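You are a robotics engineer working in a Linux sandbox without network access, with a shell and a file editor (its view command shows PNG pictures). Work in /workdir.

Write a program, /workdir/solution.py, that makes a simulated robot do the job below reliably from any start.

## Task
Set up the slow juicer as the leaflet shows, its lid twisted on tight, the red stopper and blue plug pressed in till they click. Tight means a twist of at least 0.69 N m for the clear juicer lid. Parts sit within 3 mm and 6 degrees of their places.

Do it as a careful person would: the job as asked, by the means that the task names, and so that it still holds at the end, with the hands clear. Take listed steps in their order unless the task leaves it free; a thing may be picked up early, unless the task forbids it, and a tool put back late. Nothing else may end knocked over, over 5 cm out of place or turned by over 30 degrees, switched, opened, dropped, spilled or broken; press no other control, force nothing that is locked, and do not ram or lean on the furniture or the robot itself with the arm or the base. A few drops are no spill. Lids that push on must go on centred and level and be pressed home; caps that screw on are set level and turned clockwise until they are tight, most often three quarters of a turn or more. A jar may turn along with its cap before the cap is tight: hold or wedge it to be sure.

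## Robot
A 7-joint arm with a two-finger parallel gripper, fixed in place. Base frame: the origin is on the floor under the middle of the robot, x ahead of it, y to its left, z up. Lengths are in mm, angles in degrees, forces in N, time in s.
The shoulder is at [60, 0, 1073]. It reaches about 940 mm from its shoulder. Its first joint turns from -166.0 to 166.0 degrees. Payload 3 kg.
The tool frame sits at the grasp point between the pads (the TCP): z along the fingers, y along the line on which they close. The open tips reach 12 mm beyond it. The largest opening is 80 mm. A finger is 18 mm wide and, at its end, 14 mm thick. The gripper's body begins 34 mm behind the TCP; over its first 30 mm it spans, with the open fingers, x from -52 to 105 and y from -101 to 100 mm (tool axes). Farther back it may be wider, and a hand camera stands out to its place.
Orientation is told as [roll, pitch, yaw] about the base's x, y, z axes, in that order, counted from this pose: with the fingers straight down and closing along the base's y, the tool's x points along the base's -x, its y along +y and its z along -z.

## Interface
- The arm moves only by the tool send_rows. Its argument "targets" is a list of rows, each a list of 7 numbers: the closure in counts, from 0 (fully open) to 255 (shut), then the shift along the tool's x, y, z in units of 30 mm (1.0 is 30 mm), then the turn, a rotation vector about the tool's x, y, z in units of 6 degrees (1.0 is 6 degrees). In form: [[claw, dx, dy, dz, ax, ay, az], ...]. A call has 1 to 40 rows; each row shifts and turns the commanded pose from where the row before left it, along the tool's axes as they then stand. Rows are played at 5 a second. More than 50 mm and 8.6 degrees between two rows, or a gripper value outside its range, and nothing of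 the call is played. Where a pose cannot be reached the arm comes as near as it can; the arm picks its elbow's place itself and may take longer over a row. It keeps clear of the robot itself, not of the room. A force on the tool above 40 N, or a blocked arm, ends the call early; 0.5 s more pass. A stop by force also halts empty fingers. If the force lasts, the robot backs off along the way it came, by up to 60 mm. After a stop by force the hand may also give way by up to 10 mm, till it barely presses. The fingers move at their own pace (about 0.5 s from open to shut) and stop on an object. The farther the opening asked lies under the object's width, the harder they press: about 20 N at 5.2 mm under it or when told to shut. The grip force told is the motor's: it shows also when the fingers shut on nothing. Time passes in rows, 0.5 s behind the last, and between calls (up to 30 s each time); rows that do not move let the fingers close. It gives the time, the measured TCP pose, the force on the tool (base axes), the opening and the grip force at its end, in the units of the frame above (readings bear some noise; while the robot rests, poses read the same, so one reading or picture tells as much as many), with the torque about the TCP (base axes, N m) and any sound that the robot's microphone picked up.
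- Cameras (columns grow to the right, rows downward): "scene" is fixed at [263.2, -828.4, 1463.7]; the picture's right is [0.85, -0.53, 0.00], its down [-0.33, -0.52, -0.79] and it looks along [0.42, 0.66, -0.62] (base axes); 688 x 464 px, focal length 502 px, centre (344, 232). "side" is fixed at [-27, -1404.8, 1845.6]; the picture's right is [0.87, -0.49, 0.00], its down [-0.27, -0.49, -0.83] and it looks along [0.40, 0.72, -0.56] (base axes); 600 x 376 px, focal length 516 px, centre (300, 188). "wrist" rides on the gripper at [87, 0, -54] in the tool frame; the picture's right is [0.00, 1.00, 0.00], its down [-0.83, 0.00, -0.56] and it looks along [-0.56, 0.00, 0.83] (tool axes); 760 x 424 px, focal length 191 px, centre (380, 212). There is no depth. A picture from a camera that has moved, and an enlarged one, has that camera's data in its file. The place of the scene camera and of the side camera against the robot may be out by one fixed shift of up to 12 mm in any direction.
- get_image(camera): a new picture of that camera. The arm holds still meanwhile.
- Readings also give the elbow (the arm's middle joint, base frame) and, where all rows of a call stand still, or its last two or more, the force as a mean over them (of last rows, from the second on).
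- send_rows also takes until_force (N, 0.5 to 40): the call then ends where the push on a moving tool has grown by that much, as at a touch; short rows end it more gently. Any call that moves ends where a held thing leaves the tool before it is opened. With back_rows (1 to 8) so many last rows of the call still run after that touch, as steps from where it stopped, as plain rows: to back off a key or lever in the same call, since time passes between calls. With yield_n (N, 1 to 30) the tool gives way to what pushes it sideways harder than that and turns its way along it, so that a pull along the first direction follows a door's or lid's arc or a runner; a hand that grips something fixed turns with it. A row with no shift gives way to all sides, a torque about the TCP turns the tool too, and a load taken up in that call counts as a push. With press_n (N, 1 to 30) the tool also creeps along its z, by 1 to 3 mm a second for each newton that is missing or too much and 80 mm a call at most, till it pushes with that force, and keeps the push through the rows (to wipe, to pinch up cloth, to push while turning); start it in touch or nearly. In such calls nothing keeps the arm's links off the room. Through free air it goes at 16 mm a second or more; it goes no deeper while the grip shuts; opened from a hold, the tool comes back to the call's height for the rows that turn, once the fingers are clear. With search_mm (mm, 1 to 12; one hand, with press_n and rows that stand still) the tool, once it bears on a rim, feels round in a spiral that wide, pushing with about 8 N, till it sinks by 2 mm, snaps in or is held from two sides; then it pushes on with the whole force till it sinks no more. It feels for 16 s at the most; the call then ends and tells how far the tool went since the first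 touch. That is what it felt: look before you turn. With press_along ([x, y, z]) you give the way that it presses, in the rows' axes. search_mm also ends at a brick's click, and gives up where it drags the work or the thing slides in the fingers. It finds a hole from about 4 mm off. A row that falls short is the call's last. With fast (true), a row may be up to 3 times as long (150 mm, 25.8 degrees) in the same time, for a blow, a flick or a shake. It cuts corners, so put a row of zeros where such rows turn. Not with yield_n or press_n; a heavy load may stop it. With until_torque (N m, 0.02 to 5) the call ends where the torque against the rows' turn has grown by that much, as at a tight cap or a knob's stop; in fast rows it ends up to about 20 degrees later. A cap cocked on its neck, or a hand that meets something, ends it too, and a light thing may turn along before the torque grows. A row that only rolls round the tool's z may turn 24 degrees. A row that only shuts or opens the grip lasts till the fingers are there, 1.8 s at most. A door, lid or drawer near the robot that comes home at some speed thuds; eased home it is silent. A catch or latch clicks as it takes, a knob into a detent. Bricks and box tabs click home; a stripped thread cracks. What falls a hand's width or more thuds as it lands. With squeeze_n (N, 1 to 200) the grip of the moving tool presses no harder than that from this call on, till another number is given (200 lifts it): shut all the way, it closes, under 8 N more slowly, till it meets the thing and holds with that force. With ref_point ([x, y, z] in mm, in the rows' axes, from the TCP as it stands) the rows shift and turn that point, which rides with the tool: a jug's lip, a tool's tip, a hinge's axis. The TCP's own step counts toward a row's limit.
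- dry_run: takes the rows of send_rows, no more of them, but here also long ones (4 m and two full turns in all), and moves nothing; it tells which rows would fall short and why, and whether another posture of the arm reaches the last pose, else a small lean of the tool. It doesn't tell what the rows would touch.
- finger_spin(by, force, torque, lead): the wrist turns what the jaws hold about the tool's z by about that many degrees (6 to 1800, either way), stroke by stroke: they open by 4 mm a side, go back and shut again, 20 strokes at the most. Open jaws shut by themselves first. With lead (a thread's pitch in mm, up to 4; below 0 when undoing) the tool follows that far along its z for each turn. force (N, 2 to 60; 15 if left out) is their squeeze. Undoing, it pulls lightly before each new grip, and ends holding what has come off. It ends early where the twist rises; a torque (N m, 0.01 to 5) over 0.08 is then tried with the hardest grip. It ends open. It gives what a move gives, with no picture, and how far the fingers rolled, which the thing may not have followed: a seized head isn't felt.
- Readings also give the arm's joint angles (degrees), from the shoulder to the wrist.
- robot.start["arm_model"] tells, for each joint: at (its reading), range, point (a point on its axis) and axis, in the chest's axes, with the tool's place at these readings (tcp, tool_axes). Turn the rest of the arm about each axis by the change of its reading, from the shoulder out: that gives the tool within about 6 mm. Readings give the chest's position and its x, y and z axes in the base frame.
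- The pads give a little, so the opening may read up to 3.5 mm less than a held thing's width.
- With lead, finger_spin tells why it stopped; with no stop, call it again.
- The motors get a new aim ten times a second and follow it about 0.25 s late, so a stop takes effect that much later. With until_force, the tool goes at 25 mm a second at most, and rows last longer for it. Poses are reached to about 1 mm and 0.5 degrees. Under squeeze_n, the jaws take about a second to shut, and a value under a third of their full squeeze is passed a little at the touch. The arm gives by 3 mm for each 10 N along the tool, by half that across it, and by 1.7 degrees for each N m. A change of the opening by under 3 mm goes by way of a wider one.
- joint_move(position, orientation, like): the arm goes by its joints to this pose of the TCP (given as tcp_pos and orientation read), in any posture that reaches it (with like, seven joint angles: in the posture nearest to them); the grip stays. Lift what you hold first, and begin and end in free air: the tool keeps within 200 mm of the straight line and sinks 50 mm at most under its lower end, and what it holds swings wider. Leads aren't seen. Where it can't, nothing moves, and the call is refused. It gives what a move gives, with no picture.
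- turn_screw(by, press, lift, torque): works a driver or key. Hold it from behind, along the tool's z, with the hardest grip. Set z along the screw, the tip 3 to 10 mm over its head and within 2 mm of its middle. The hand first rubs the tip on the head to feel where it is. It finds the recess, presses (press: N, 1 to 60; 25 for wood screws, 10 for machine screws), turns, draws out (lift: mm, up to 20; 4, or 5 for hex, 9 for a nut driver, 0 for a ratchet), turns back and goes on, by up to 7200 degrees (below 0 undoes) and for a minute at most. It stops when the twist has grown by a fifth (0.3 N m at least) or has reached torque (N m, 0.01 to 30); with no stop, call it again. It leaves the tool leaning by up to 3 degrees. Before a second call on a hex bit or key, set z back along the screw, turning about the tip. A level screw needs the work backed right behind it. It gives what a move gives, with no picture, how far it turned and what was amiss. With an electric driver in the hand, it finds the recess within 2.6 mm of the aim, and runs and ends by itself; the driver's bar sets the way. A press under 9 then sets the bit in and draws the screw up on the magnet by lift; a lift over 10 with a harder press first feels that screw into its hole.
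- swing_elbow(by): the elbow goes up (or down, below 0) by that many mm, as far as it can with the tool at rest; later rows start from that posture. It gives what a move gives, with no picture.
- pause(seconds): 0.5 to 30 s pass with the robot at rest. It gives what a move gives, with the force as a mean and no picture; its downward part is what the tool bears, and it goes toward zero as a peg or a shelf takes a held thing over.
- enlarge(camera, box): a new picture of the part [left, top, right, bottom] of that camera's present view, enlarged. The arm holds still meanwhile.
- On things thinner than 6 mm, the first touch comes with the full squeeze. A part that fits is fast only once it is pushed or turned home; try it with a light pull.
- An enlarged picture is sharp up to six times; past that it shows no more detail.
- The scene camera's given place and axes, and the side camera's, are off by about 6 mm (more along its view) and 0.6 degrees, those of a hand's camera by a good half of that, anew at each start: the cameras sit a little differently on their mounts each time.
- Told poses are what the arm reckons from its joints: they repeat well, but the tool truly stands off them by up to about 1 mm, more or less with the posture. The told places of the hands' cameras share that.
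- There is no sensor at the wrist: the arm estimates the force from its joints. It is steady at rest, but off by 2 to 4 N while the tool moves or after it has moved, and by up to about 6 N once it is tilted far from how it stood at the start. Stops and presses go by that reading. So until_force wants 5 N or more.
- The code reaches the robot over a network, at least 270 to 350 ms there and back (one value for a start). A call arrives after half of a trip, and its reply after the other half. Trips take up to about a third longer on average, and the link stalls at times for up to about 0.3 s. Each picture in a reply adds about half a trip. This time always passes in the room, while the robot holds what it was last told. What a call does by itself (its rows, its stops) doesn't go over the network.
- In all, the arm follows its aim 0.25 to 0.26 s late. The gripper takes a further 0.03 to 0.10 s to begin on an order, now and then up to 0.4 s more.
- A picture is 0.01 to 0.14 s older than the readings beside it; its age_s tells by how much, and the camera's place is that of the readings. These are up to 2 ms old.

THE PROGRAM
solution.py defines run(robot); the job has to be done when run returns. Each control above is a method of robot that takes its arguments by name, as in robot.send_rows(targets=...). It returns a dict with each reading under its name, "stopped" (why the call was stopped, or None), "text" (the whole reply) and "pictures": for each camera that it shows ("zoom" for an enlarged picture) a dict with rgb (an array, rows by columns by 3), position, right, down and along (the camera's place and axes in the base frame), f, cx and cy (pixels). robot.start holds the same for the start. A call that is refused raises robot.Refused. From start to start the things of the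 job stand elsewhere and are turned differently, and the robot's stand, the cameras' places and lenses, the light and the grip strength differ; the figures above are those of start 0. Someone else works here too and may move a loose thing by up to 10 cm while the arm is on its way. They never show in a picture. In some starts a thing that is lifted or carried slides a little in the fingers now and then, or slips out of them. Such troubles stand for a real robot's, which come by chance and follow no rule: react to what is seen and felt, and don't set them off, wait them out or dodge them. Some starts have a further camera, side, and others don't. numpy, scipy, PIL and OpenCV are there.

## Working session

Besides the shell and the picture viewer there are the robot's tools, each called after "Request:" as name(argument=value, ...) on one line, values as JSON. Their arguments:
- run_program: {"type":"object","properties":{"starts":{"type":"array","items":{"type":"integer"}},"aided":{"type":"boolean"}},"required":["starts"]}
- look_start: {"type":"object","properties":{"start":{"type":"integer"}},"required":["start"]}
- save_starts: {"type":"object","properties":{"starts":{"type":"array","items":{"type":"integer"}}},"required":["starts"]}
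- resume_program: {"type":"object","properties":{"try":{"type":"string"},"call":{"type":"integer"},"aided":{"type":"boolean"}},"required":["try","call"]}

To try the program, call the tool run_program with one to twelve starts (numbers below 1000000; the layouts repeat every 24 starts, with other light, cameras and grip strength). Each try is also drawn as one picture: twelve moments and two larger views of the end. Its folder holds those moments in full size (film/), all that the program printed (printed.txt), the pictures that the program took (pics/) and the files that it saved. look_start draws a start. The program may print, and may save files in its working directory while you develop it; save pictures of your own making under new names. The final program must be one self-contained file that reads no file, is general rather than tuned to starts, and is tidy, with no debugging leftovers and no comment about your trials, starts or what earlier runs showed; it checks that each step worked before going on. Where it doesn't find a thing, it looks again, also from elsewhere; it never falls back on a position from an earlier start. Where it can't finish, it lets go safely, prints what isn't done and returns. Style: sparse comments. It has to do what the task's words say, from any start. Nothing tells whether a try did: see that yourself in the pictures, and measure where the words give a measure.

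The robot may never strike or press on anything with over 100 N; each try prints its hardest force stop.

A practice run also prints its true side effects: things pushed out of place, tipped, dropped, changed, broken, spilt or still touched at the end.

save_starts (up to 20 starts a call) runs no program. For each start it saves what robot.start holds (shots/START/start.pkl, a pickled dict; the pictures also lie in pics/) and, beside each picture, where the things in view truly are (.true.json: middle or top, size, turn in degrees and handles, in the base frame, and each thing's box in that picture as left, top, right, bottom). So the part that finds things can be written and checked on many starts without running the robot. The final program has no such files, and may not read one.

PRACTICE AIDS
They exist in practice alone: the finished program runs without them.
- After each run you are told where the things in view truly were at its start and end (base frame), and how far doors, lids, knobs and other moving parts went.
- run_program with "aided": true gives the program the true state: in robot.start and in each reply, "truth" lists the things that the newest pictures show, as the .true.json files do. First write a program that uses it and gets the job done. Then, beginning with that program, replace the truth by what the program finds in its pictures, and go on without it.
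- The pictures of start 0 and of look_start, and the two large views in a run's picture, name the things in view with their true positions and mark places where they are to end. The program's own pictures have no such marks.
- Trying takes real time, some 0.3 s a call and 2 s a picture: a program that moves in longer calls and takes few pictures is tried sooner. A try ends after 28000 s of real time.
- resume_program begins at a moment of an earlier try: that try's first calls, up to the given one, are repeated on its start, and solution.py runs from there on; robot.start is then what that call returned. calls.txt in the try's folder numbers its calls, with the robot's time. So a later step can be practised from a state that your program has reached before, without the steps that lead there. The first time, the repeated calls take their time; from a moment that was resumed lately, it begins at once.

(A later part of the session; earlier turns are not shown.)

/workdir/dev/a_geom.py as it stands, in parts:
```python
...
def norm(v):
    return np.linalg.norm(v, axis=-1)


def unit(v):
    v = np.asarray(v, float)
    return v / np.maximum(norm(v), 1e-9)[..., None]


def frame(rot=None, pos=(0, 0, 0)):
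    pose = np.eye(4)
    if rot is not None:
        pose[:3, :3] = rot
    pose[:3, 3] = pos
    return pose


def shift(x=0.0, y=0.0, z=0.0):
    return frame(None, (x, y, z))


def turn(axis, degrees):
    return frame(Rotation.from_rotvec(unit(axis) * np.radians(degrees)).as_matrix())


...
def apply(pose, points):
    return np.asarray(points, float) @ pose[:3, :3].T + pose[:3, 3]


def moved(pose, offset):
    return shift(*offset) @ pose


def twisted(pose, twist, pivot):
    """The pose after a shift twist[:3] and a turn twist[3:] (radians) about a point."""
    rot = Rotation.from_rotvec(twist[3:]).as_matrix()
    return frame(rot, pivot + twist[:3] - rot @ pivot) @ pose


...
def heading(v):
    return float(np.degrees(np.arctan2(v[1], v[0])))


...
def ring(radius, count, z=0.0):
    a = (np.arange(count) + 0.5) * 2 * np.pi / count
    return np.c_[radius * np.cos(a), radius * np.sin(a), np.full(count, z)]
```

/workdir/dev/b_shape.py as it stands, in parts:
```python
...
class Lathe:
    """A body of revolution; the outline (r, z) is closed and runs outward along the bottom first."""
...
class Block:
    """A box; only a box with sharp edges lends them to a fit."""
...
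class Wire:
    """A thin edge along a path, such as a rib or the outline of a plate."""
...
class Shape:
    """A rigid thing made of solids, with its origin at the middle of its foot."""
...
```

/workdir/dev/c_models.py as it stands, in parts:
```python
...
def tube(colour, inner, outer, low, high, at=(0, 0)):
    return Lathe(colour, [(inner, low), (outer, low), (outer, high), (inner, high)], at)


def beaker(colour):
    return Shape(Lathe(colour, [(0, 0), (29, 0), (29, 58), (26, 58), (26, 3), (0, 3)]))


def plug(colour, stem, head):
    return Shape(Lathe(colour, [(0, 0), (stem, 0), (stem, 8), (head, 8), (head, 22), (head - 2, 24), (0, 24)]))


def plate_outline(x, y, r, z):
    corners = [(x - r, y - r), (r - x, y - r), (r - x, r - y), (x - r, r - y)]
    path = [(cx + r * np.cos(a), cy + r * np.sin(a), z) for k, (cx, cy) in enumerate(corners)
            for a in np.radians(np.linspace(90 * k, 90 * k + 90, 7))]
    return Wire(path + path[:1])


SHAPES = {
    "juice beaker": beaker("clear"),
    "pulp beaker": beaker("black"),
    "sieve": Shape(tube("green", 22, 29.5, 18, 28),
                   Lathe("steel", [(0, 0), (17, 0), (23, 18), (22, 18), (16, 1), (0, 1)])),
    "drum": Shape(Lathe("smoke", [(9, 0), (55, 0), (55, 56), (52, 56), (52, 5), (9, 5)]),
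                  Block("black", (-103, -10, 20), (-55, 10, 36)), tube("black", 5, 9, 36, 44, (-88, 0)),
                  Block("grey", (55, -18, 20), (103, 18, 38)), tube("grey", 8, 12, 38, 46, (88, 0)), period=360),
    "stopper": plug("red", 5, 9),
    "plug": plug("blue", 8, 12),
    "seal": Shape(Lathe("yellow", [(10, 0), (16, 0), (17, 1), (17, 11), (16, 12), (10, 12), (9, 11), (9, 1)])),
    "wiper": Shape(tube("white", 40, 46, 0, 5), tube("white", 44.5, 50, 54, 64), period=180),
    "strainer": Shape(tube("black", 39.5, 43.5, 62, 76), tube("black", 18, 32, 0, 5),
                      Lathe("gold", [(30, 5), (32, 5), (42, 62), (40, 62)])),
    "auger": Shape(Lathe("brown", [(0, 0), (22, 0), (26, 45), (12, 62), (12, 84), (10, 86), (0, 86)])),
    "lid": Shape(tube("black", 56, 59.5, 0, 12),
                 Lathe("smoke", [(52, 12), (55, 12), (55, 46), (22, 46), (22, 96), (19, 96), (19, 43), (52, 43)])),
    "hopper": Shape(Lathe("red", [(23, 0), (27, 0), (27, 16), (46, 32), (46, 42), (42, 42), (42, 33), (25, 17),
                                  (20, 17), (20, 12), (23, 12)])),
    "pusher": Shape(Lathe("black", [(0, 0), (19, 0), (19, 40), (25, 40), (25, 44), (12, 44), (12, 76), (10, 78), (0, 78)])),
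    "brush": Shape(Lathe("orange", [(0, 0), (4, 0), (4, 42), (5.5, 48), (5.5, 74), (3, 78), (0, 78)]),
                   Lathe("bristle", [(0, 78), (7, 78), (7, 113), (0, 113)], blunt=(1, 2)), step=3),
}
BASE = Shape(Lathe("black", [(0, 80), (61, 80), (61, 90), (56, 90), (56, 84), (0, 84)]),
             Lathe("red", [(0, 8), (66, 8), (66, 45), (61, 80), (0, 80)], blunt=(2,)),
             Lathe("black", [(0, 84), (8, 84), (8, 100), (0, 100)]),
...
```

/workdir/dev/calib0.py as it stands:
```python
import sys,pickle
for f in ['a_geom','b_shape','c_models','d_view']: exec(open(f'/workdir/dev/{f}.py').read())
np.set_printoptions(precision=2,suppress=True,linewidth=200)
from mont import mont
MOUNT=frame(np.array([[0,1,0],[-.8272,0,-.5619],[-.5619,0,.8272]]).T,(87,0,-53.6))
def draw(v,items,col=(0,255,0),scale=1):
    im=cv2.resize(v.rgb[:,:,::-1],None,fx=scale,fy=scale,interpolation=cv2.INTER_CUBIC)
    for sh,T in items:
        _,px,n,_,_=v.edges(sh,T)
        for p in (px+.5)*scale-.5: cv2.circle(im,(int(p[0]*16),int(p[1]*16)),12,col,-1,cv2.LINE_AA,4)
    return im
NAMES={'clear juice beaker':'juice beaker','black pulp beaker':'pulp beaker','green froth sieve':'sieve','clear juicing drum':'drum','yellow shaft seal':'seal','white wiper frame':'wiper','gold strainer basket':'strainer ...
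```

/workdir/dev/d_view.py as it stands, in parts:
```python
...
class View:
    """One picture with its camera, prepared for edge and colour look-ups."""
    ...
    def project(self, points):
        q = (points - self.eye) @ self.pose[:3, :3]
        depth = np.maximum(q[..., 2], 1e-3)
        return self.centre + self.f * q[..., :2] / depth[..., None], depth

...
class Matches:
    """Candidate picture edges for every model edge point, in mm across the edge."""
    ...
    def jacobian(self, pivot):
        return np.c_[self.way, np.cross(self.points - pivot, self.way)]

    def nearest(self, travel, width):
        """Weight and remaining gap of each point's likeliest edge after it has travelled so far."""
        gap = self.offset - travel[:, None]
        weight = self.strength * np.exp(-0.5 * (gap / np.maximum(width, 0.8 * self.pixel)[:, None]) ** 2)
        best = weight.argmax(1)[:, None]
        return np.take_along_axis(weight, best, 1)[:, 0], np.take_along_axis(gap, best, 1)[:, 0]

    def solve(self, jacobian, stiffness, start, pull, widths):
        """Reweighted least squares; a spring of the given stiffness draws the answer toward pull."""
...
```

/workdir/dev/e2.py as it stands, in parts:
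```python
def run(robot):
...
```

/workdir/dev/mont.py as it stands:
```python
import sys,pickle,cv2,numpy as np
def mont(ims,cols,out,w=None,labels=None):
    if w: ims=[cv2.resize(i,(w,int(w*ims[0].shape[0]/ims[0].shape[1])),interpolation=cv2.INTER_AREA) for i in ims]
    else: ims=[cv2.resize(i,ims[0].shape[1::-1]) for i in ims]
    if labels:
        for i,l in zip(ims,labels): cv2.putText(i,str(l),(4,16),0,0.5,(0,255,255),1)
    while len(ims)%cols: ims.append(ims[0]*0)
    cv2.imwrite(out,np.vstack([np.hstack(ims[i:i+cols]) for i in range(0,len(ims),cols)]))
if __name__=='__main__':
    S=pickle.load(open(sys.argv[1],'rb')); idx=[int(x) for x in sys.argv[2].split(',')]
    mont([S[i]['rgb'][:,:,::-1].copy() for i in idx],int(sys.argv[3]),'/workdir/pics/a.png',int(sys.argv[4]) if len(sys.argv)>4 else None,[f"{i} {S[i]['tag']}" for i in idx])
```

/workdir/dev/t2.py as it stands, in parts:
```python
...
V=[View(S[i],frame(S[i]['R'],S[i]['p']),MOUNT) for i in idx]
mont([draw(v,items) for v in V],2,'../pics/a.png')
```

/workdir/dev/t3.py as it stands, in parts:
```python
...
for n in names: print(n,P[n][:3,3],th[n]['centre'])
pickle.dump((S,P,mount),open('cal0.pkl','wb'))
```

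```bash
cd /workdir/dev; cat > t4.py <<'E'
from calib0 import *
S,P,mount=pickle.load(open('cal0.pkl','rb'))
def rzmap(V,T,R,Z0,Z1,res):
    rs=np.arange(res,R,res); zs=np.arange(Z0,Z1,res); acc=np.zeros((len(zs),len(rs)),np.float32)
    rad=ring(1,72); tan=np.cross(EZ,rad)@T[:3,:3].T
    for v in V:
        X=rs[None,:,None,None]*rad+zs[:,None,None,None]*EZ; X=apply(T,X)
        u,_=v.project(X); run=v.project(X+.1*tan)[0]-u; n=unit(run[...,::-1]*[-1,1])
        g=[]
        for s in (-1.2,0,1.2):
            t=cv2.remap(v.tensor,(u+s*n).reshape(len(zs),-1,2).astype(np.float32),None,cv2.INTER_LINEAR).reshape(*u.shape[:-1],3)
            a=t[...,0]*n[...,0]**2+2*t[...,1]*n[...,0]*n[...,1]+t[...,2]*n[...,1]**2
            g.append(a)
            if s==0: p=np.maximum(a-10*(t[...,0]+t[...,2]-a),0)
        acc+=(((g[1]>g[0])&(g[1]>g[2]))*p/(p+16)).mean(-1)
    return cv2.GaussianBlur(acc/len(V),(0,0),.7),rs,zs
from scipy.ndimage import maximum_filter
ims=[]
for n in sys.argv[1:]:
    sh=BASE if n=='base' else SHAPES[n]
    V=[View(s,frame(s['R'],s['p']),mount) for s in S if s['tag']==n]
    T=P[n]; R=min(sh.radius,70)+4; res=max(sh.height+8+(26 if n=='base' else 0),R)/200
    A,rs,zs=rzmap(V,T,R,-3,sh.height+5+(26 if n=='base' else 0),res)
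    pk=np.argwhere((A==maximum_filter(A,5))&(A>.17)); pk=sorted(pk,key=lambda p:-A[p[0],p[1]])[:14]
    print(n,' '.join(f"({rs[j]:.1f},{zs[i]:.1f}):{A[i,j]:.2f}" for i,j in pk))
    im=cv2.applyColorMap(np.clip(A[::-1]/.55*255,0,255).astype(np.uint8),cv2.COLORMAP_INFERNO); im=cv2.resize(im,None,fx=2,fy=2)
    for z in range(0,int(zs[-1]),10): cv2.putText(im,str(z),(0,int(2*(len(zs)-(z+3)/res))+4),0,.35,(255,255,255),1)
    for r in range(10,int(R),10): cv2.putText(im,str(r),(int(2*r/res)-8,im.shape[0]-2),0,.35,(255,255,255),1)
    cv2.putText(im,n,(20,12),0,.45,(0,255,0),1)
    c=np.zeros((404,404,3),np.uint8); c[:im.shape[0],:im.shape[1]]=im[:404,:404]; ims.append(c)
mont(ims,5,'../pics/a.png')
E
python3 t4.py 'juice beaker' sieve drum stopper plug seal wiper strainer auger lid hopper pusher brush base
```

```text
juice beaker (29.0,58.1):0.26 (26.1,58.1):0.24 (23.1,4.3):0.21 (26.1,3.9):0.19
sieve (22.0,28.0):0.35 (29.5,28.0):0.33 (21.8,18.2):0.20
drum (50.7,55.1):0.34 (51.1,6.3):0.27 (55.1,56.2):0.26 (10.0,6.3):0.23 (52.2,56.2):0.19 (55.1,0.7):0.19
stopper 
plug 
seal 
wiper (49.7,64.0):0.36 (44.6,62.9):0.34 (49.7,6.0):0.27 (44.3,6.0):0.25 (46.8,61.8):0.21 (50.0,2.4):0.17
strainer (39.9,76.0):0.30 (43.7,76.0):0.28 (42.0,74.7):0.17
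auger 
lid (55.1,45.9):0.20 (23.9,94.8):0.18 (20.8,95.8):0.17
hopper (46.0,41.8):0.28 (42.0,41.8):0.26 (21.0,17.0):0.21 (42.3,29.8):0.17 (26.5,17.8):0.17
pusher 
brush 
base (55.6,86.1):0.28 (55.6,80.1):0.27 (58.3,78.7):0.24 (58.3,85.4):0.24 (4.0,115.6):0.23 (61.0,88.8):0.21 (8.0,94.8):0.18 (4.0,112.9):0.18 (61.6,80.1):0.18 (8.0,97.5):0.17
```

View /workdir/pics/a.png

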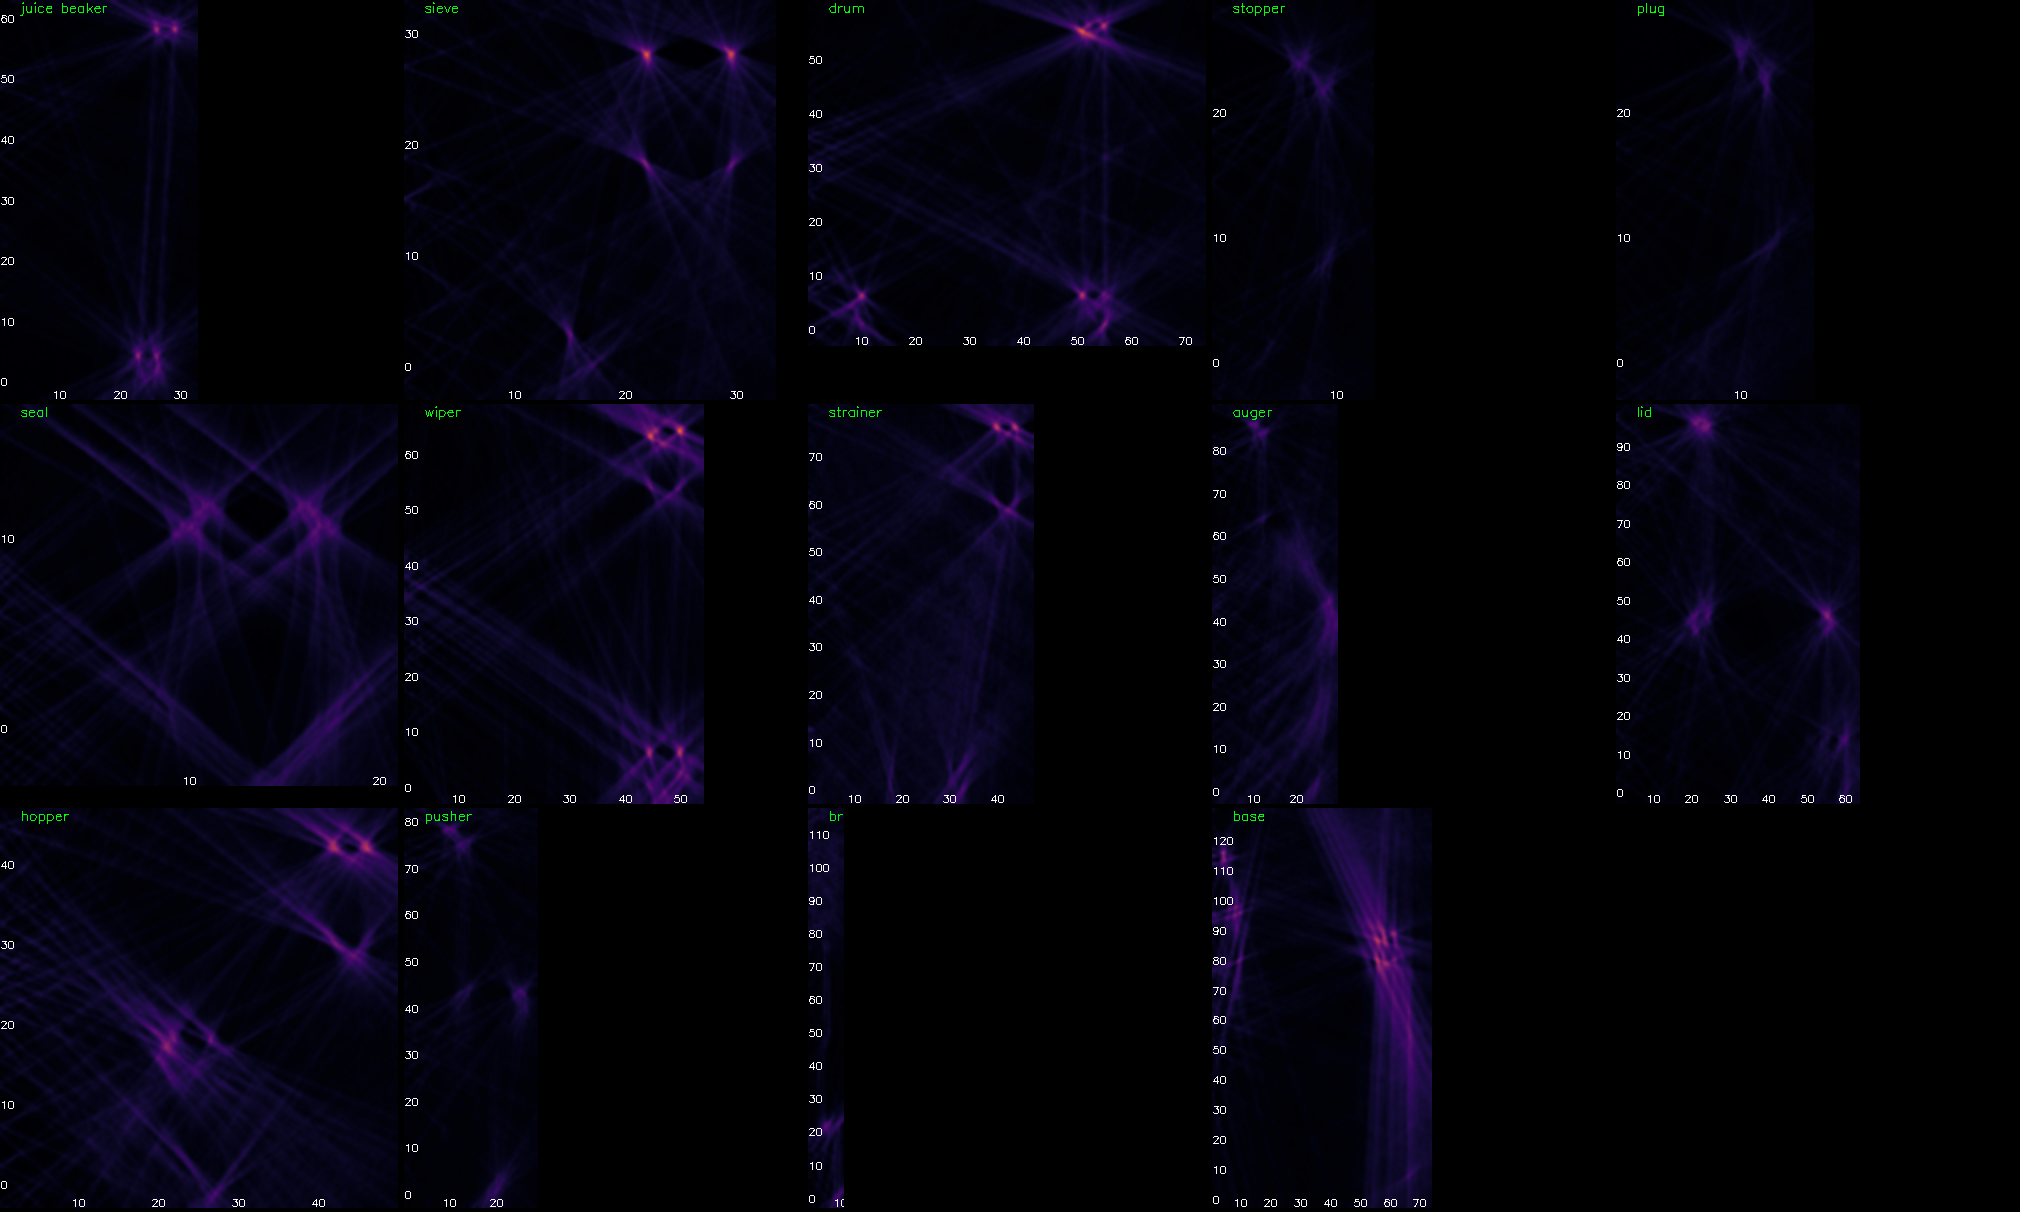

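```bash
cd /workdir/dev; python3 - <<'E'
s=open('c_models.py').read()
head=s[:s.index('def beaker')]
body='''def beaker(colour):
    return Shape(Lathe(colour, [(0, 0), (26, 0), (29, 58), (26, 58), (23, 4), (0, 4)]))


def plug(colour, stem, head):
    return Shape(Lathe(colour, [(0, 0), (stem - 1, 0), (stem, 1), (stem, 8), (head, 8), (head, 22), (head - 2, 24), (0, 24)]))


def plate_outline(x, y, r, z):
    corners = [(x - r, y - r), (r - x, y - r), (r - x, r - y), (x - r, r - y)]
    path = [(cx + r * np.cos(a), cy + r * np.sin(a), z) for k, (cx, cy) in enumerate(corners)
            for a in np.radians(np.linspace(90 * k, 90 * k + 90, 7))]
    return Wire(path + path[:1])


SHAPES = {
    "juice beaker": beaker("clear"),
    "pulp beaker": beaker("black"),
    "sieve": Shape(tube("green", 22, 29.5, 18, 28),
                   Lathe("steel", [(0, 0), (17, 0), (24, 18), (22, 18), (15, 3), (0, 3)], blunt=(2, 3))),
    "drum": Shape(Lathe("smoke", [(10, 0), (55, 0), (55, 56), (52, 56), (51, 55), (51, 6), (10, 6)], blunt=(3,)),
                  Block("black", (-103, -10, 20), (-55, 10, 36)), tube("black", 5, 9, 34, 42, (-88, 0)),
                  Block("grey", (55, -18, 20), (103, 18, 38)), tube("grey", 8, 12, 36, 44, (88, 0)), period=360),
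    "stopper": plug("red", 5, 9),
    "plug": plug("blue", 8, 12),
    "seal": Shape(Lathe("yellow", [(11, 0), (16, 0), (17, 1), (17, 11), (16, 12), (11, 12), (10, 11), (10, 1)])),
    "wiper": Shape(tube("white", 44.3, 49.8, 0, 6), Lathe("white", [(44.3, 54), (49.8, 54), (49.8, 64), (45.3, 64), (44.3, 63)], blunt=(3,)), period=180),
    "strainer": Shape(tube("black", 39.8, 43.6, 60, 76), tube("black", 18, 33, 0, 5),
                      Lathe("gold", [(31, 5), (33, 5), (42, 60), (40, 60)], blunt=(1, 3))),
    "auger": Shape(Lathe("brown", [(0, 0), (23, 0), (27, 44), (12, 64), (12, 84), (10, 86), (0, 86)])),
    "lid": Shape(tube("black", 56, 59.5, 0, 14),
                 Lathe("smoke", [(52, 14), (55, 14), (55, 46), (24, 46), (24, 95), (21, 96), (21, 43), (52, 43)])),
    "hopper": Shape(Lathe("red", [(24.5, 0), (28, 0), (28, 16), (46, 30), (46, 42), (42, 42), (42, 30), (26.5, 18),
                                  (22, 18), (21, 17), (21, 13), (24.5, 13)])),
    "pusher": Shape(Lathe("black", [(0, 0), (20, 0), (20, 40), (25, 40), (25, 44), (12, 44), (12, 75), (9, 78), (0, 78)])),
    "brush": Shape(Lathe("orange", [(0, 0), (4, 0), (4, 42), (5.5, 48), (5.5, 74), (3, 78), (0, 78)]),
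                   Lathe("bristle", [(0, 78), (7, 78), (7, 113), (0, 113)], blunt=(1, 2)), step=3),
}
BASE = Shape(Lathe("black", [(0, 78), (61.5, 80), (61.5, 88.5), (58, 88.5), (55.6, 86), (55.6, 80), (0, 80)]),
             Lathe("red", [(0, 8), (67, 8), (67, 45), (61.5, 80), (0, 78)], blunt=(2, 3)),
             Lathe("black", [(0, 80), (8, 80), (8, 97), (0, 97)]),
             Lathe("steel", [(0, 80), (3.5, 80), (3.5, 86), (0, 86)], (0, 30)),
             tube("black", 27, 30, 8, 13, (-100, 0)), tube("black", 27, 30, 8, 13, (100, 0)),
             tube("black", 5, 9, 8, 36, (68, -54)),
             plate_outline(137.5, 67.5, 25, 8), period=360)


'''
open('c_models.py','w').write(head+body)
E
cat > t5.py <<'E'
from calib0 import *
S,P,mount=pickle.load(open('cal0.pkl','rb'))
def refine(n,sh,T,V,reaches=(2.5,1.5,1,1),show=True,free=(0,1)):
    # unknowns: per lathe corner (r,z), per lathe offset, per view shift, pose
    for it,reach in enumerate(reaches):
        m=Matches(sh,T,V,reach); X=apply(inv(T),m.points); W=m.way@T[:3,:3]
        cols=[];lab=[]
        for k,s in enumerate(sh.solids):
            if not isinstance(s,Lathe): continue
            rad=unit((X-s.at)*[1,1,0]); wr=(W*rad).sum(1); mine=m.ids//100==k; e=m.ids%100-50
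            for i in range(len(s.a)):
                if s.a[i,0]==0: continue
                wt=1.*(mine&(e==i))
                for f,own in((i,1),((i-1)%len(s.a),0)):
                    t=((np.c_[norm((X-s.at)[:,:2]),X[:,2]]-s.a[f])@s.along[f])/s.length[f]
                    wt=wt+(mine&(e==-1-f))*((1-t) if own else t)
                cols+= [wt*wr,wt*W[:,2]]; lab+=[(k,i,0),(k,i,1)]
            if s.at.any(): cols+=[mine*W[:,0],mine*W[:,1]]; lab+=[(k,-1,0),(k,-1,1)]
        nc=len(cols); J=np.c_[np.array(cols).T,m.jacobian(T[:3,3])]
        for i in range(len(V)): J=np.c_[J,-m.way*(m.view==i)[:,None]]
        st=np.r_[np.full(nc,2. if it else 1e5),[.1 if i in free else 1e9 for i in range(6)],np.full(3*len(V),1500.)]
        x=m.solve(J,np.diag(st),np.zeros(len(st)),0,(reach*.6,reach*.4,reach*.3))
        w,g=m.nearest(J@x,.4); cov=np.sqrt(np.diag(np.linalg.inv((J.T*w/.35**2)@J+np.diag(st))))
        T=twisted(T,x[nc:nc+6],T[:3,3])
        for i,v in enumerate(V): v.pose=moved(v.pose,x[nc+6+3*i:nc+9+3*i])
        sol=[]
        for k,s in enumerate(sh.solids):
            if isinstance(s,Lathe):
                a=s.a.copy(); at=s.at[:2].copy()
                for l,d in zip(lab,x):
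                    if l[0]==k:
                        if l[1]<0: at[l[2]]+=d
                        else: a[l[1],l[2]]+=d
                s=Lathe(s.colour,a,at,[i for i in range(len(a)) if i not in s.corners])
            sol.append(s)
        sh=Shape(*sol,step=sh.step)
    print(n,T[:3,3],round(heading(T[:3,0]),1),round(w.mean(),2))
    for k,s in enumerate(sh.solids):
        if isinstance(s,Lathe):
            print('   ',s.colour,s.at[:2] if s.at.any() else '',' '.join(f"({s.a[i,0]:.1f},{s.a[i,1]:.1f})"+(f"w{w[m.ids==100*k+50+i].mean():.1f}" if (m.ids==100*k+50+i).any() else '-') for i in range(len(s.a)) if s.a[i,0]>0))
    return sh,T
if __name__=='__main__':
  ims=[]
  for n in sys.argv[1:]:
    sh=BASE if n=='base' else SHAPES[n]
    V=[View(s,frame(s['R'],s['p']),mount) for s in S if s['tag']==n]
    sh,T=refine(n,sh,P[n],V,free=(0,1,5) if n in('drum','base') else (0,1,2,3,4) if n=='plug' else (0,1))
    for i in (-2,): ims.append(draw(V[i],[(sh,T)])[:,130:630])
  mont(ims,4,'../pics/a.png')
E
python3 t5.py 'juice beaker' sieve drum stopper plug seal wiper strainer auger lid hopper pusher brush base
```

```text
juice beaker [592.28  52.33 762.  ] -90.0 0.7
    clear  (25.9,1.9)w0.5 (29.0,58.1)w0.7 (26.0,58.1)w0.8 (23.0,4.3)w0.7
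sieve [ 555.08 -487.23  762.  ] 4.0 0.91
    green  (21.9,18.1)w0.9 (29.5,18.0)w0.8 (29.5,28.0)w0.9 (21.9,28.0)w0.9
    steel  (17.0,0.1)w0.8 (24.3,17.9)- (22.0,18.0)- (15.0,3.0)w0.9
drum [816.5 229.6 762. ] 155.5 0.61
    smoke  (10.1,0.9)w0.4 (55.0,0.6)w0.4 (55.0,56.0)w0.6 (52.0,56.0)- (50.9,55.0)w0.7 (50.9,6.2)w0.6 (10.2,6.1)w0.6
    black [-87.7    0.16] (5.0,34.0)- (9.0,34.0)- (8.9,42.4)w0.5 (4.9,41.9)w0.4
    grey [86.06  0.15] (8.0,36.0)- (12.1,36.0)- (12.5,42.1)w0.8 (9.1,42.1)w0.8
stopper [501.56  41.35 750.  ] 159.0 0.87
    red  (3.5,0.1)w0.6 (4.7,1.4)w0.6 (5.1,8.0)- (9.0,8.3)w0.9 (9.0,22.2)w0.9 (7.0,24.3)w0.9
plug [552.27 -99.49 762.32] 124.1 0.88
    blue  (6.3,-0.0)w0.7 (7.8,1.4)w0.7 (8.0,8.0)- (12.1,7.9)w0.9 (12.0,21.8)w0.9 (10.1,24.0)w0.9
seal [633.59 -35.37 762.  ] 158.0 0.95
    yellow  (10.1,0.7)w0.9 (16.9,0.7)w0.9 (17.0,0.8)w0.9 (17.0,10.9)w0.9 (16.0,11.9)w0.9 (10.9,11.9)w0.9 (9.8,10.8)w1.0 (9.9,0.9)w0.9
wiper [608.39 342.49 762.  ] -111.0 0.78
    white  (44.7,-0.1)w0.5 (49.2,-0.7)w0.6 (49.8,6.2)w0.8 (44.4,6.1)w0.8
    white  (44.6,54.1)w0.7 (49.7,54.0)w0.8 (49.9,64.1)w0.9 (45.3,64.0)- (44.6,63.1)w0.9
strainer [571.67 180.61 762.  ] 136.0 0.89
    black  (40.0,59.8)w0.8 (43.7,59.9)w0.9 (43.7,75.8)w0.9 (39.9,75.8)w1.0
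    black  (17.8,-0.2)w0.8 (32.9,-0.1)w0.9 (32.8,4.6)w0.9 (17.7,4.0)w0.7
    gold  (30.2,4.5)- (32.8,5.0)- (42.9,59.9)- (40.0,60.0)-
auger [ 588.3 -215.5  762. ] -163.0 0.59
    brown  (23.6,0.7)w0.7 (26.9,44.2)w0.6 (11.8,64.1)w0.5 (12.0,84.1)w0.6 (10.0,86.2)w0.7
lid [ 750.49 -284.2   762.  ] -4.0 0.43
    black  (55.5,1.3)w0.0 (59.3,0.3)w0.9 (59.4,13.9)w0.5 (54.8,14.0)w0.2
    smoke  (50.8,13.9)w0.2 (54.9,14.0)w0.2 (54.9,46.4)w0.8 (23.9,46.5)w0.5 (24.0,95.3)w0.7 (20.9,96.3)w0.7 (21.0,42.4)w0.4 (53.8,44.9)w0.2
hopper [ 776.75 -457.95  762.  ] -60.0 0.83
    red  (24.4,1.5)w0.7 (28.1,-0.1)w0.8 (28.3,16.8)w0.9 (45.7,29.9)w0.8 (45.9,42.1)w0.9 (41.8,42.1)w0.9 (41.9,30.2)w0.9 (26.5,18.1)w0.7 (21.9,18.3)w0.7 (20.9,17.1)w0.9 (20.9,14.2)w0.7 (24.5,13.0)-
pusher [ 597.68 -370.21  762.  ] 12.0 0.61
    black  (19.6,0.7)w0.7 (20.2,40.0)- (25.0,38.6)w0.5 (25.1,43.4)w0.6 (12.8,43.3)w0.6 (12.9,75.1)w0.6 (10.0,78.4)w0.7
brush [ 587.22 -139.53  762.  ] -90.0 0.36
    orange  (4.4,-0.2)w0.1 (4.3,43.0)w0.2 (5.8,49.5)w0.4 (6.1,73.6)w0.2 (3.0,78.0)-
    bristle  (7.7,78.0)- (7.9,113.0)-
base [747.74 -69.81 762.  ] -89.8 0.57
    black  (61.0,79.9)- (61.2,88.6)w0.7 (57.8,88.6)w0.6 (55.8,86.4)w0.8 (55.8,79.8)w0.9
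    red  (66.2,7.7)w0.8 (66.2,45.7)- (62.4,80.1)-
    black  (9.7,80.0)- (8.1,97.4)w0.5
    steel [ 0.06 31.3 ] (2.6,80.1)- (4.4,85.4)w0.3
    black [-101.26   -0.03] (27.8,7.2)w0.6 (29.3,6.3)w0.6 (29.8,12.7)w0.5 (27.2,13.0)w0.4
    black [101.11  -0.13] (27.4,7.8)w0.6 (29.7,6.9)w0.5 (29.5,12.7)w0.4 (27.4,11.8)w0.5
    black [ 67.97 -54.08] (5.0,7.9)w0.7 (8.4,7.3)w0.7 (8.6,34.6)w0.3 (5.3,35.0)w0.3
```

View /workdir/pics/a.png

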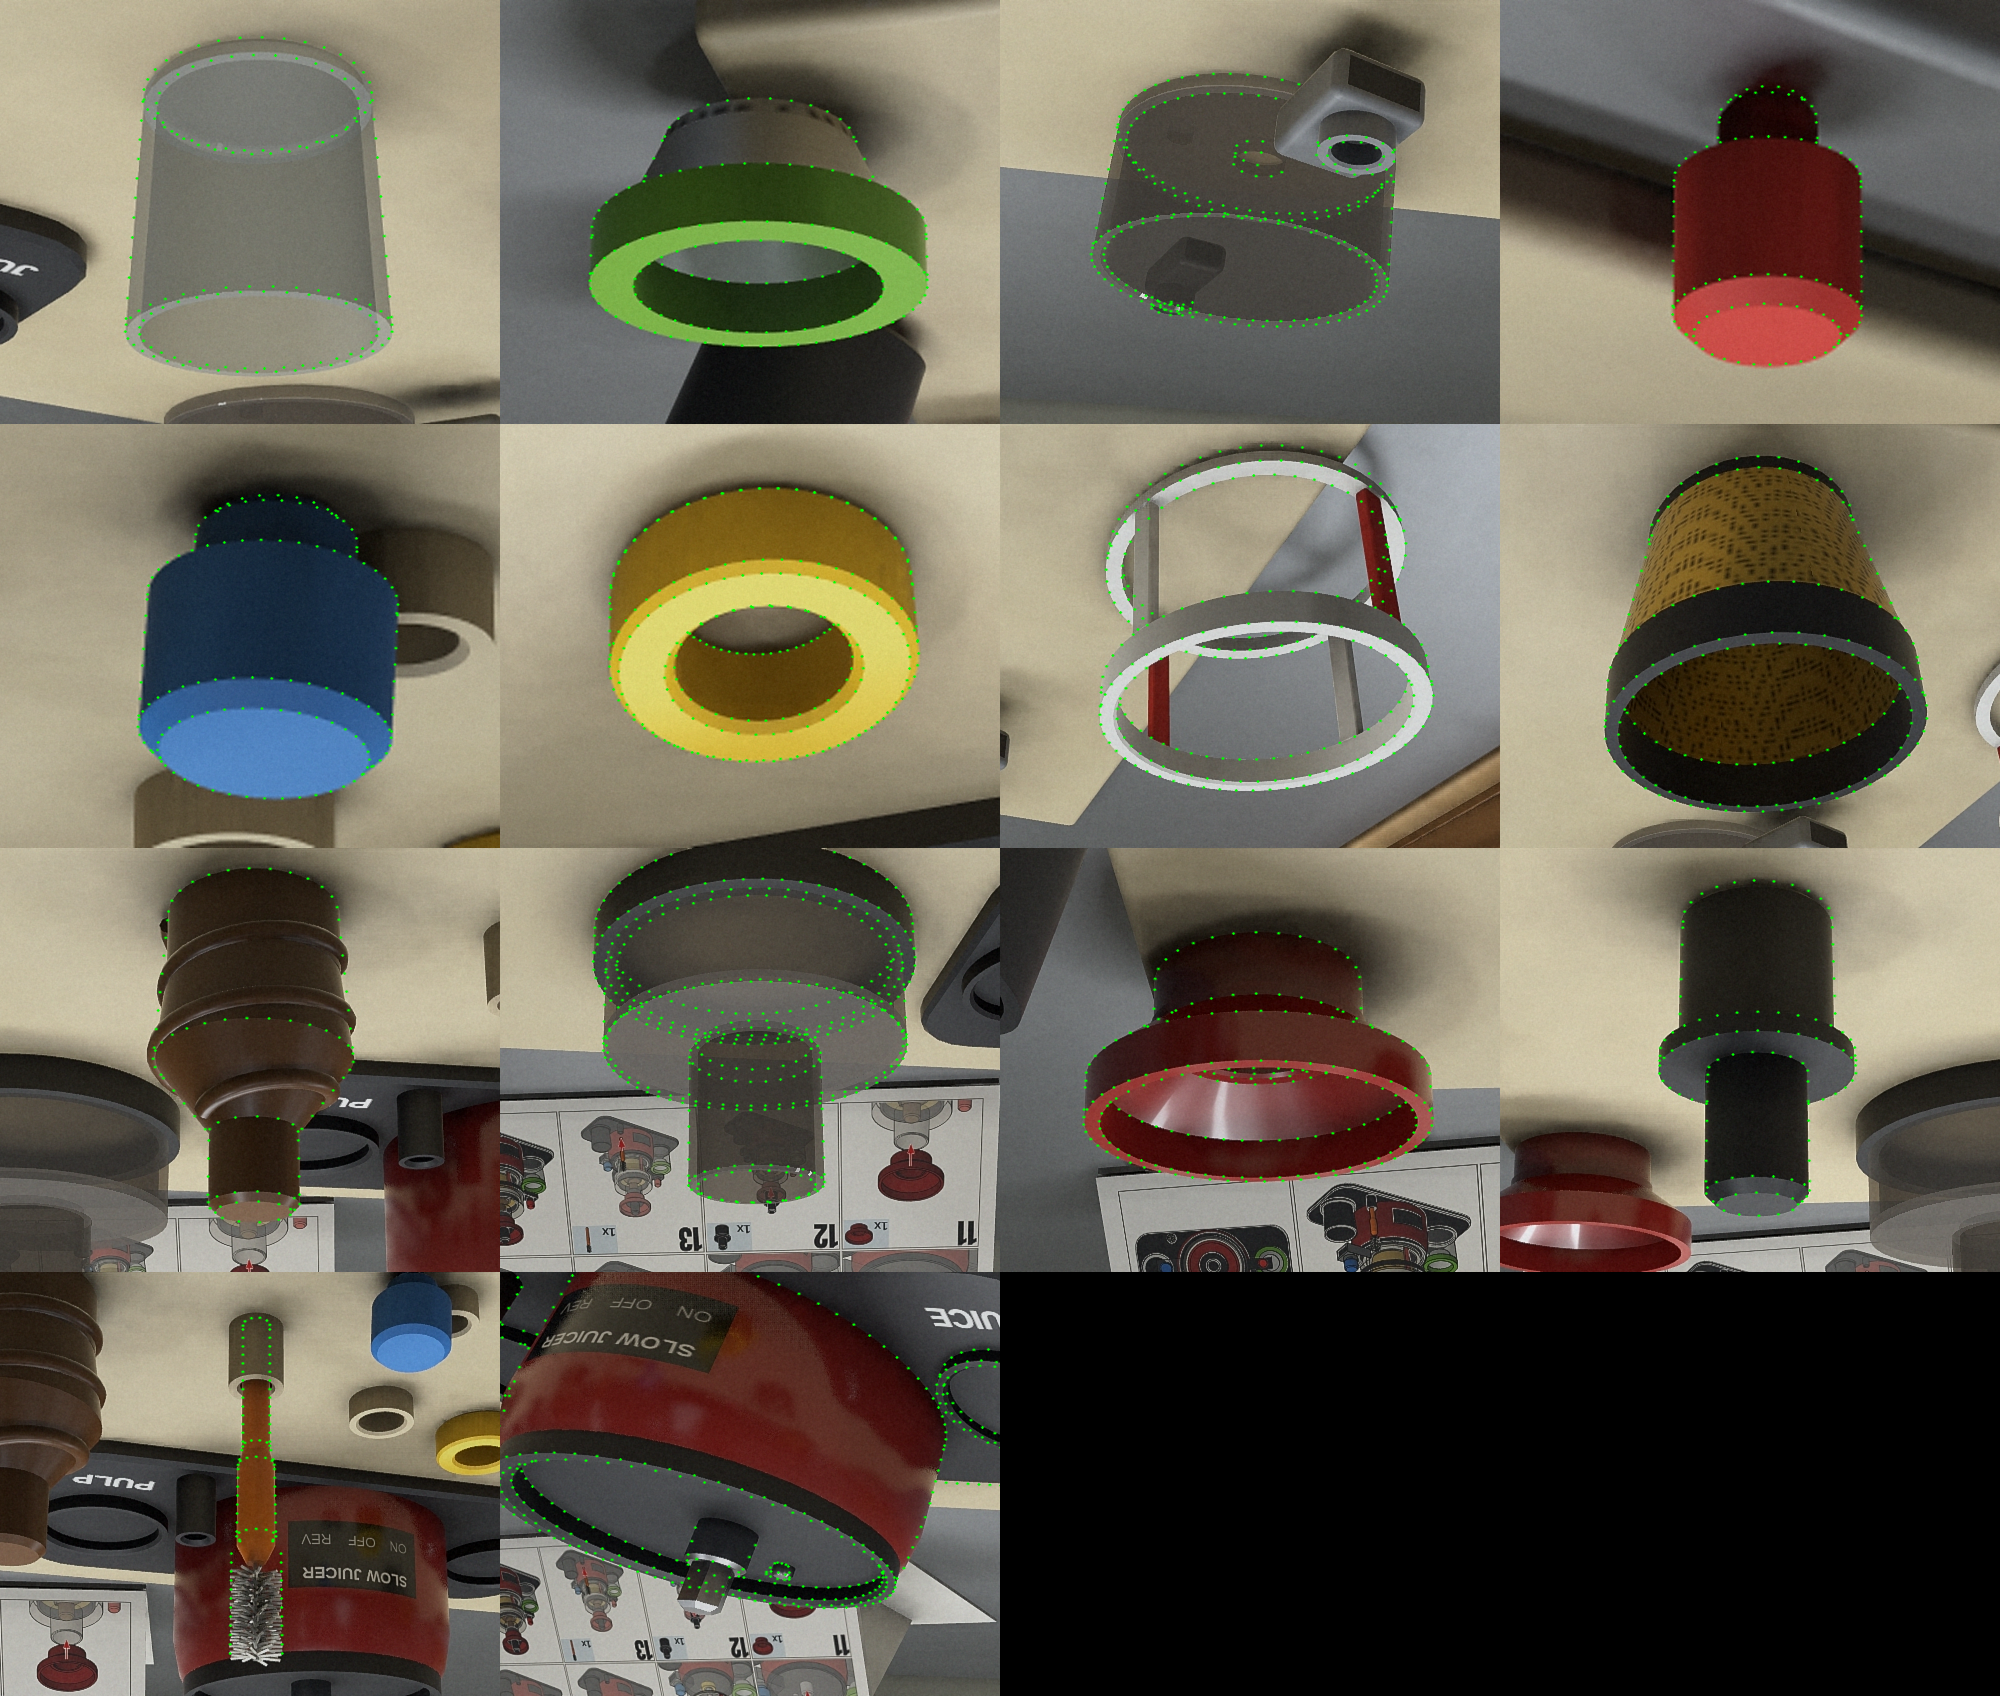

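```bash
cd /workdir/dev; cat > t6.py <<'E'
from calib0 import *
from t5 import refine,S,P,mount
def views(n): return [View(s,frame(s['R'],s['p']),mount) for s in S if s['tag']==n]
def ortho(v,T,o,ux,uy,W,H,res,grid=10):
    a,b=np.meshgrid(np.arange(W[0],W[1],res),np.arange(H[1],H[0],-res))
    X=apply(T,np.array(o)+a[...,None]*np.array(ux)+b[...,None]*np.array(uy)); u,_=v.project(X)
    im=cv2.remap(v.rgb[:,:,::-1],u.astype(np.float32),None,cv2.INTER_CUBIC); im=(255*(im/255.)**.6).astype(np.uint8)
    for x in np.arange(np.ceil(W[0]/grid)*grid,W[1],grid):
        for y in np.arange(np.ceil(H[0]/grid)*grid,H[1],grid): cv2.drawMarker(im,(int((x-W[0])/res),int((H[1]-y)/res)),(0,255,0),0,4)
        cv2.putText(im,str(int(x)),(int((x-W[0])/res)-8,10),0,.33,(0,255,255),1)
    for y in np.arange(np.ceil(H[0]/grid)*grid,H[1],grid): cv2.putText(im,str(int(y)),(0,int((H[1]-y)/res)+4),0,.33,(0,255,255),1)
    return im
def side(v,T,at,W,H,res,grid=10):
    e=apply(inv(T),v.eye)-[*at,0]; return ortho(v,T,(*at,0),unit(np.cross(EZ,e)),EZ,W,H,res,grid)
def pad(im,w=400,h=400):
    c=np.zeros((h,w,3),np.uint8); c[:im.shape[0],:im.shape[1]]=im[:h,:w]; return c
if __name__=='__main__':
    ims=[]
    V=views('base'); _,T=refine('base',BASE,P['base'],V,free=(0,1,5))
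    ims.append(side(V[-2],T,(0,0),(-20,40),(70,130),.15))
    ims.append(side(V[-1],T,(68,-54),(-30,30),(0,60),.15))
    ims.append(ortho(V[1],T,(0,0,12),EX,EY,(-140,-60),(-40,40),.2))
    ims.append(ortho(V[0],T,(0,0,116),EX,EY,(-20,20),(-20,20),.1,5))
    V=views('drum'); _,T=refine('drum',SHAPES['drum'],P['drum'],V,free=(0,1,5))
    ims.append(ortho(V[0],T,(0,0,34),EX,EY,(40,120),(-40,40),.2))
    ims.append(ortho(V[0],T,(0,0,34),EX,EY,(-120,-40),(-40,40),.2))
    ims.append(ortho(V[0],T,(0,0,6),EX,EY,(-40,40),(-20,60),.2))
    ims.append(ortho(V[-2],T,(103,0,0),EY,EZ,(-40,40),(-10,70),.2))
    V=views('wiper'); T=P['wiper']
    a,b=np.meshgrid(np.radians(np.arange(-180,180,.45)),np.arange(70,-5,-.375))
    ims2=[]
    for V,T,r in ((V[-2:],T,47),(views('auger')[-4:],P['auger'],26)):
      for v in V[:2] if r==47 else V[::3]:
        u,_=v.project(apply(T,np.dstack([r*np.cos(a),r*np.sin(a),b]))); im=cv2.remap(v.rgb[:,:,::-1],u.astype(np.float32),None,cv2.INTER_CUBIC); im=(255*(im/255.)**.6).astype(np.uint8)
        for d in range(-180,180,45): cv2.putText(im,f'|{d}',(int((d+180)/.45)-2,10),0,.35,(0,255,255),1)
        for z in range(0,70,10): cv2.putText(im,f'-{z}',(0,int((70-z)/.375)+3),0,.35,(0,255,255),1)
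        ims2.append(im)
    A=np.vstack([np.hstack([pad(i) for i in ims[:4]]),np.hstack([pad(i) for i in ims[4:]]),np.hstack(ims2[:2]),np.hstack(ims2[2:])]); cv2.imwrite('../pics/a.png',A)
E
python3 t6.py >/dev/null
```

```text
(no output)
```

View /workdir/pics/a.png

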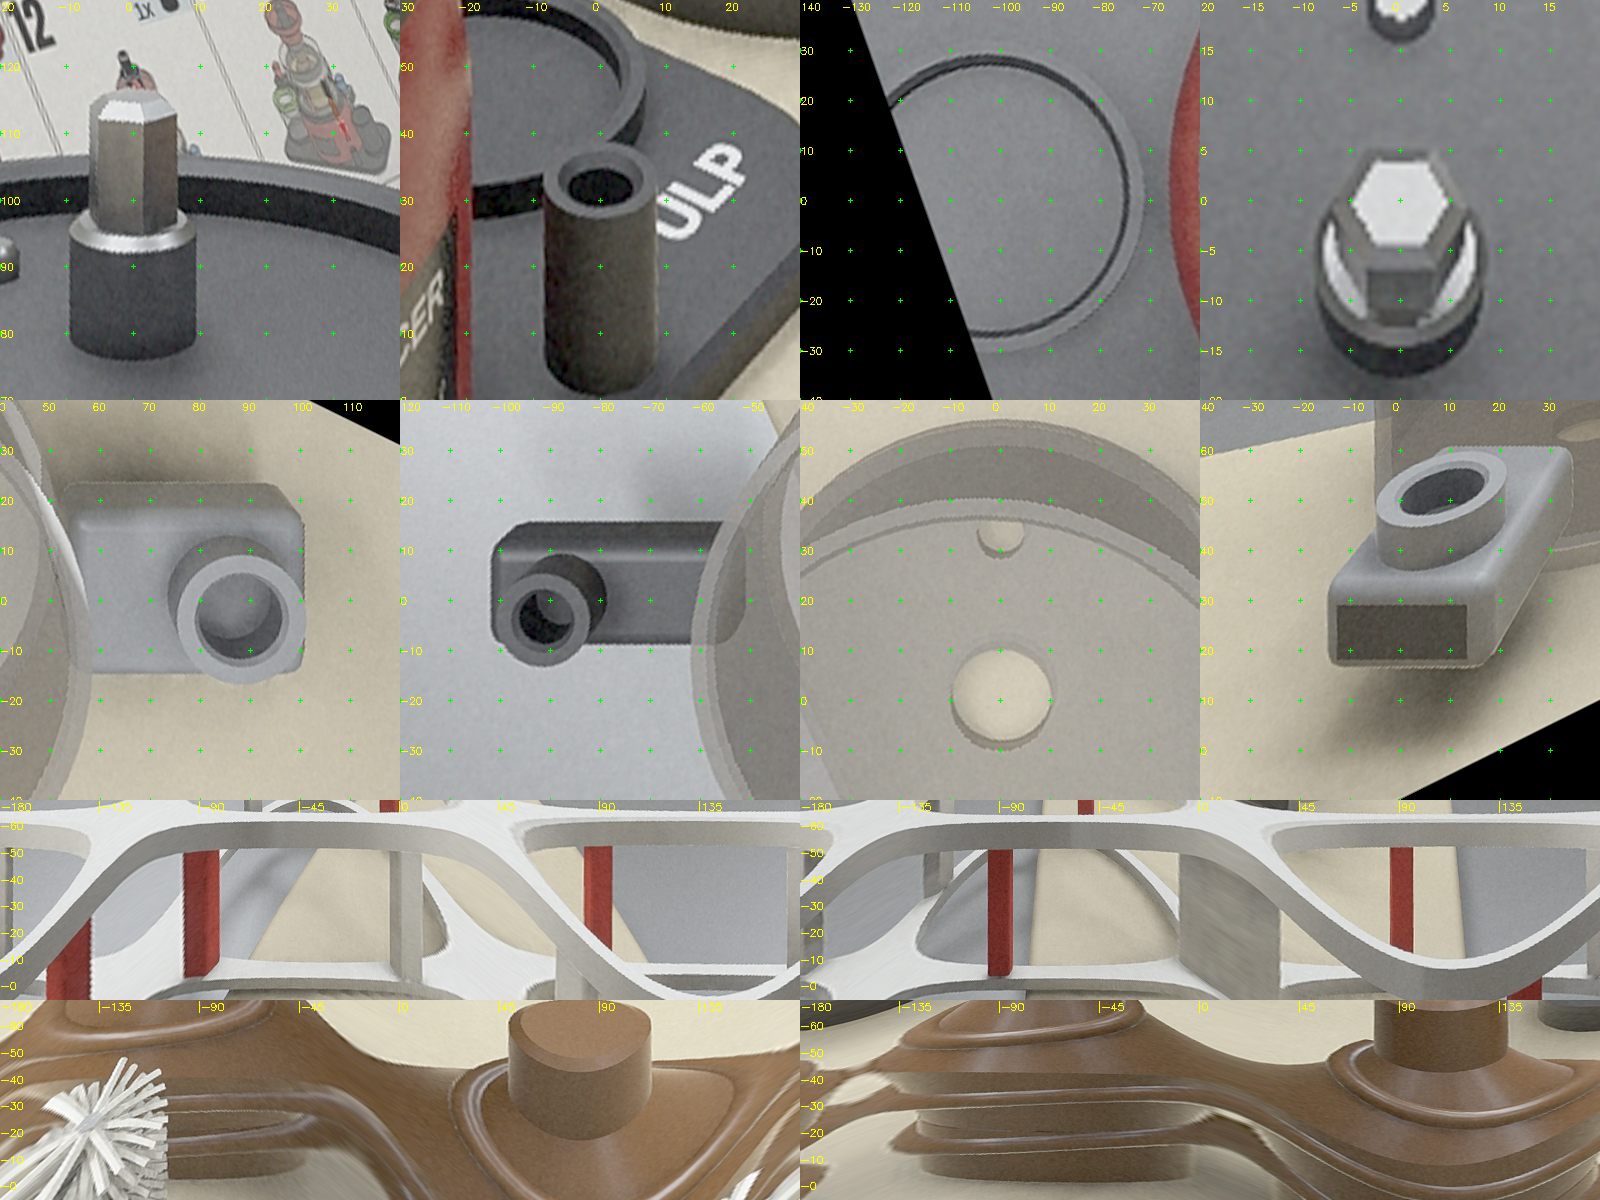

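```bash
cd /workdir/dev; cat >> calib0.py <<'E'
import json,glob
def truth(s):
    th={}
    for f in glob.glob(f'/workdir/shots/{s}/pics/*.true.json'):
        for t in json.load(open(f))['things']: th[NAMES.get(t['name'],t['name'])]=t
    b=th['brush']; B=shift(*b['centre'][:2],762)@turn(EZ,b['yaw'])@shift(-70,160,0)
    return th,B
E
cat > t7.py <<'E'
from calib0 import *
from t6 import ortho
ims=[];pts=[]
for s in range(20):
    d=pickle.load(open(f'../shots/{s}/start.pkl','rb')); th,B=truth(s)
    if s in (0,1,3,5,9,13,15,18,19): ims.append(ortho(View(d['pictures']['scene']),B,(0,0,-12),EX,EY,(-700,700),(-350,550),2.2,100))
    for n,t in th.items():
        if n in SHAPES: pts.append((n,*apply(inv(B),t['centre'])[:2],norm(np.array(t['centre'][:2])-[60,0])))
mont(ims,3,'../pics/a.png')
for n in SHAPES:
    a=np.array([p[1:] for p in pts if p[0]==n]); print(n,a.min(0),np.median(a,0),a.max(0))
E
python3 t7.py
```

```text
juice beaker [-398.81 -246.97  372.43] [-121.81 -164.6   511.79] [ 66.46 139.11 748.03]
pulp beaker [  68.59 -247.68  485.06] [ 328.45 -134.9   634.37] [482.95 -61.71 844.08]
sieve [ -17.68 -228.59  419.97] [ 228.04 -195.5   552.04] [473.76 -34.13 857.28]
drum [-423.56  -27.06  668.93] [-297.29   87.84  785.27] [-226.98  141.23  877.58]
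stopper [-214.96 -246.    376.11] [ 27.2  -94.59 562.11] [339.41 109.41 728.64]
plug [-278.6  -247.68  353.05] [-22.63 -97.07 582.25] [217.79 137.69 840.91]
seal [-333.05 -242.02  334.52] [ -31.14 -220.46  484.67] [219.2  120.72 784.81]
wiper [-446.19 -209.5   406.6 ] [-406.94 -154.34  610.46] [-73.54 -26.36 779.18]
strainer [-258.8  -203.13  408.09] [-228.05 -145.15  526.2 ] [-152.03  -80.1   647.17]
auger [ -91.93 -228.59  345.64] [ 140.88 -188.64  551.34] [ 407.29 -103.    663.45]
lid [215.   -49.69 587.12] [227.68  30.11 749.15] [302.64  30.21 826.34]
hopper [360.62 -78.68 578.3 ] [414.71   7.58 811.42] [466.69  47.89 885.14]
pusher [  65.76 -226.47  392.75] [ 403.05 -146.56  707.61] [486.49  73.   897.04]
brush [  70.   -160.    408.35] [  70.   -160.    513.43] [  70.   -160.    603.33]
```

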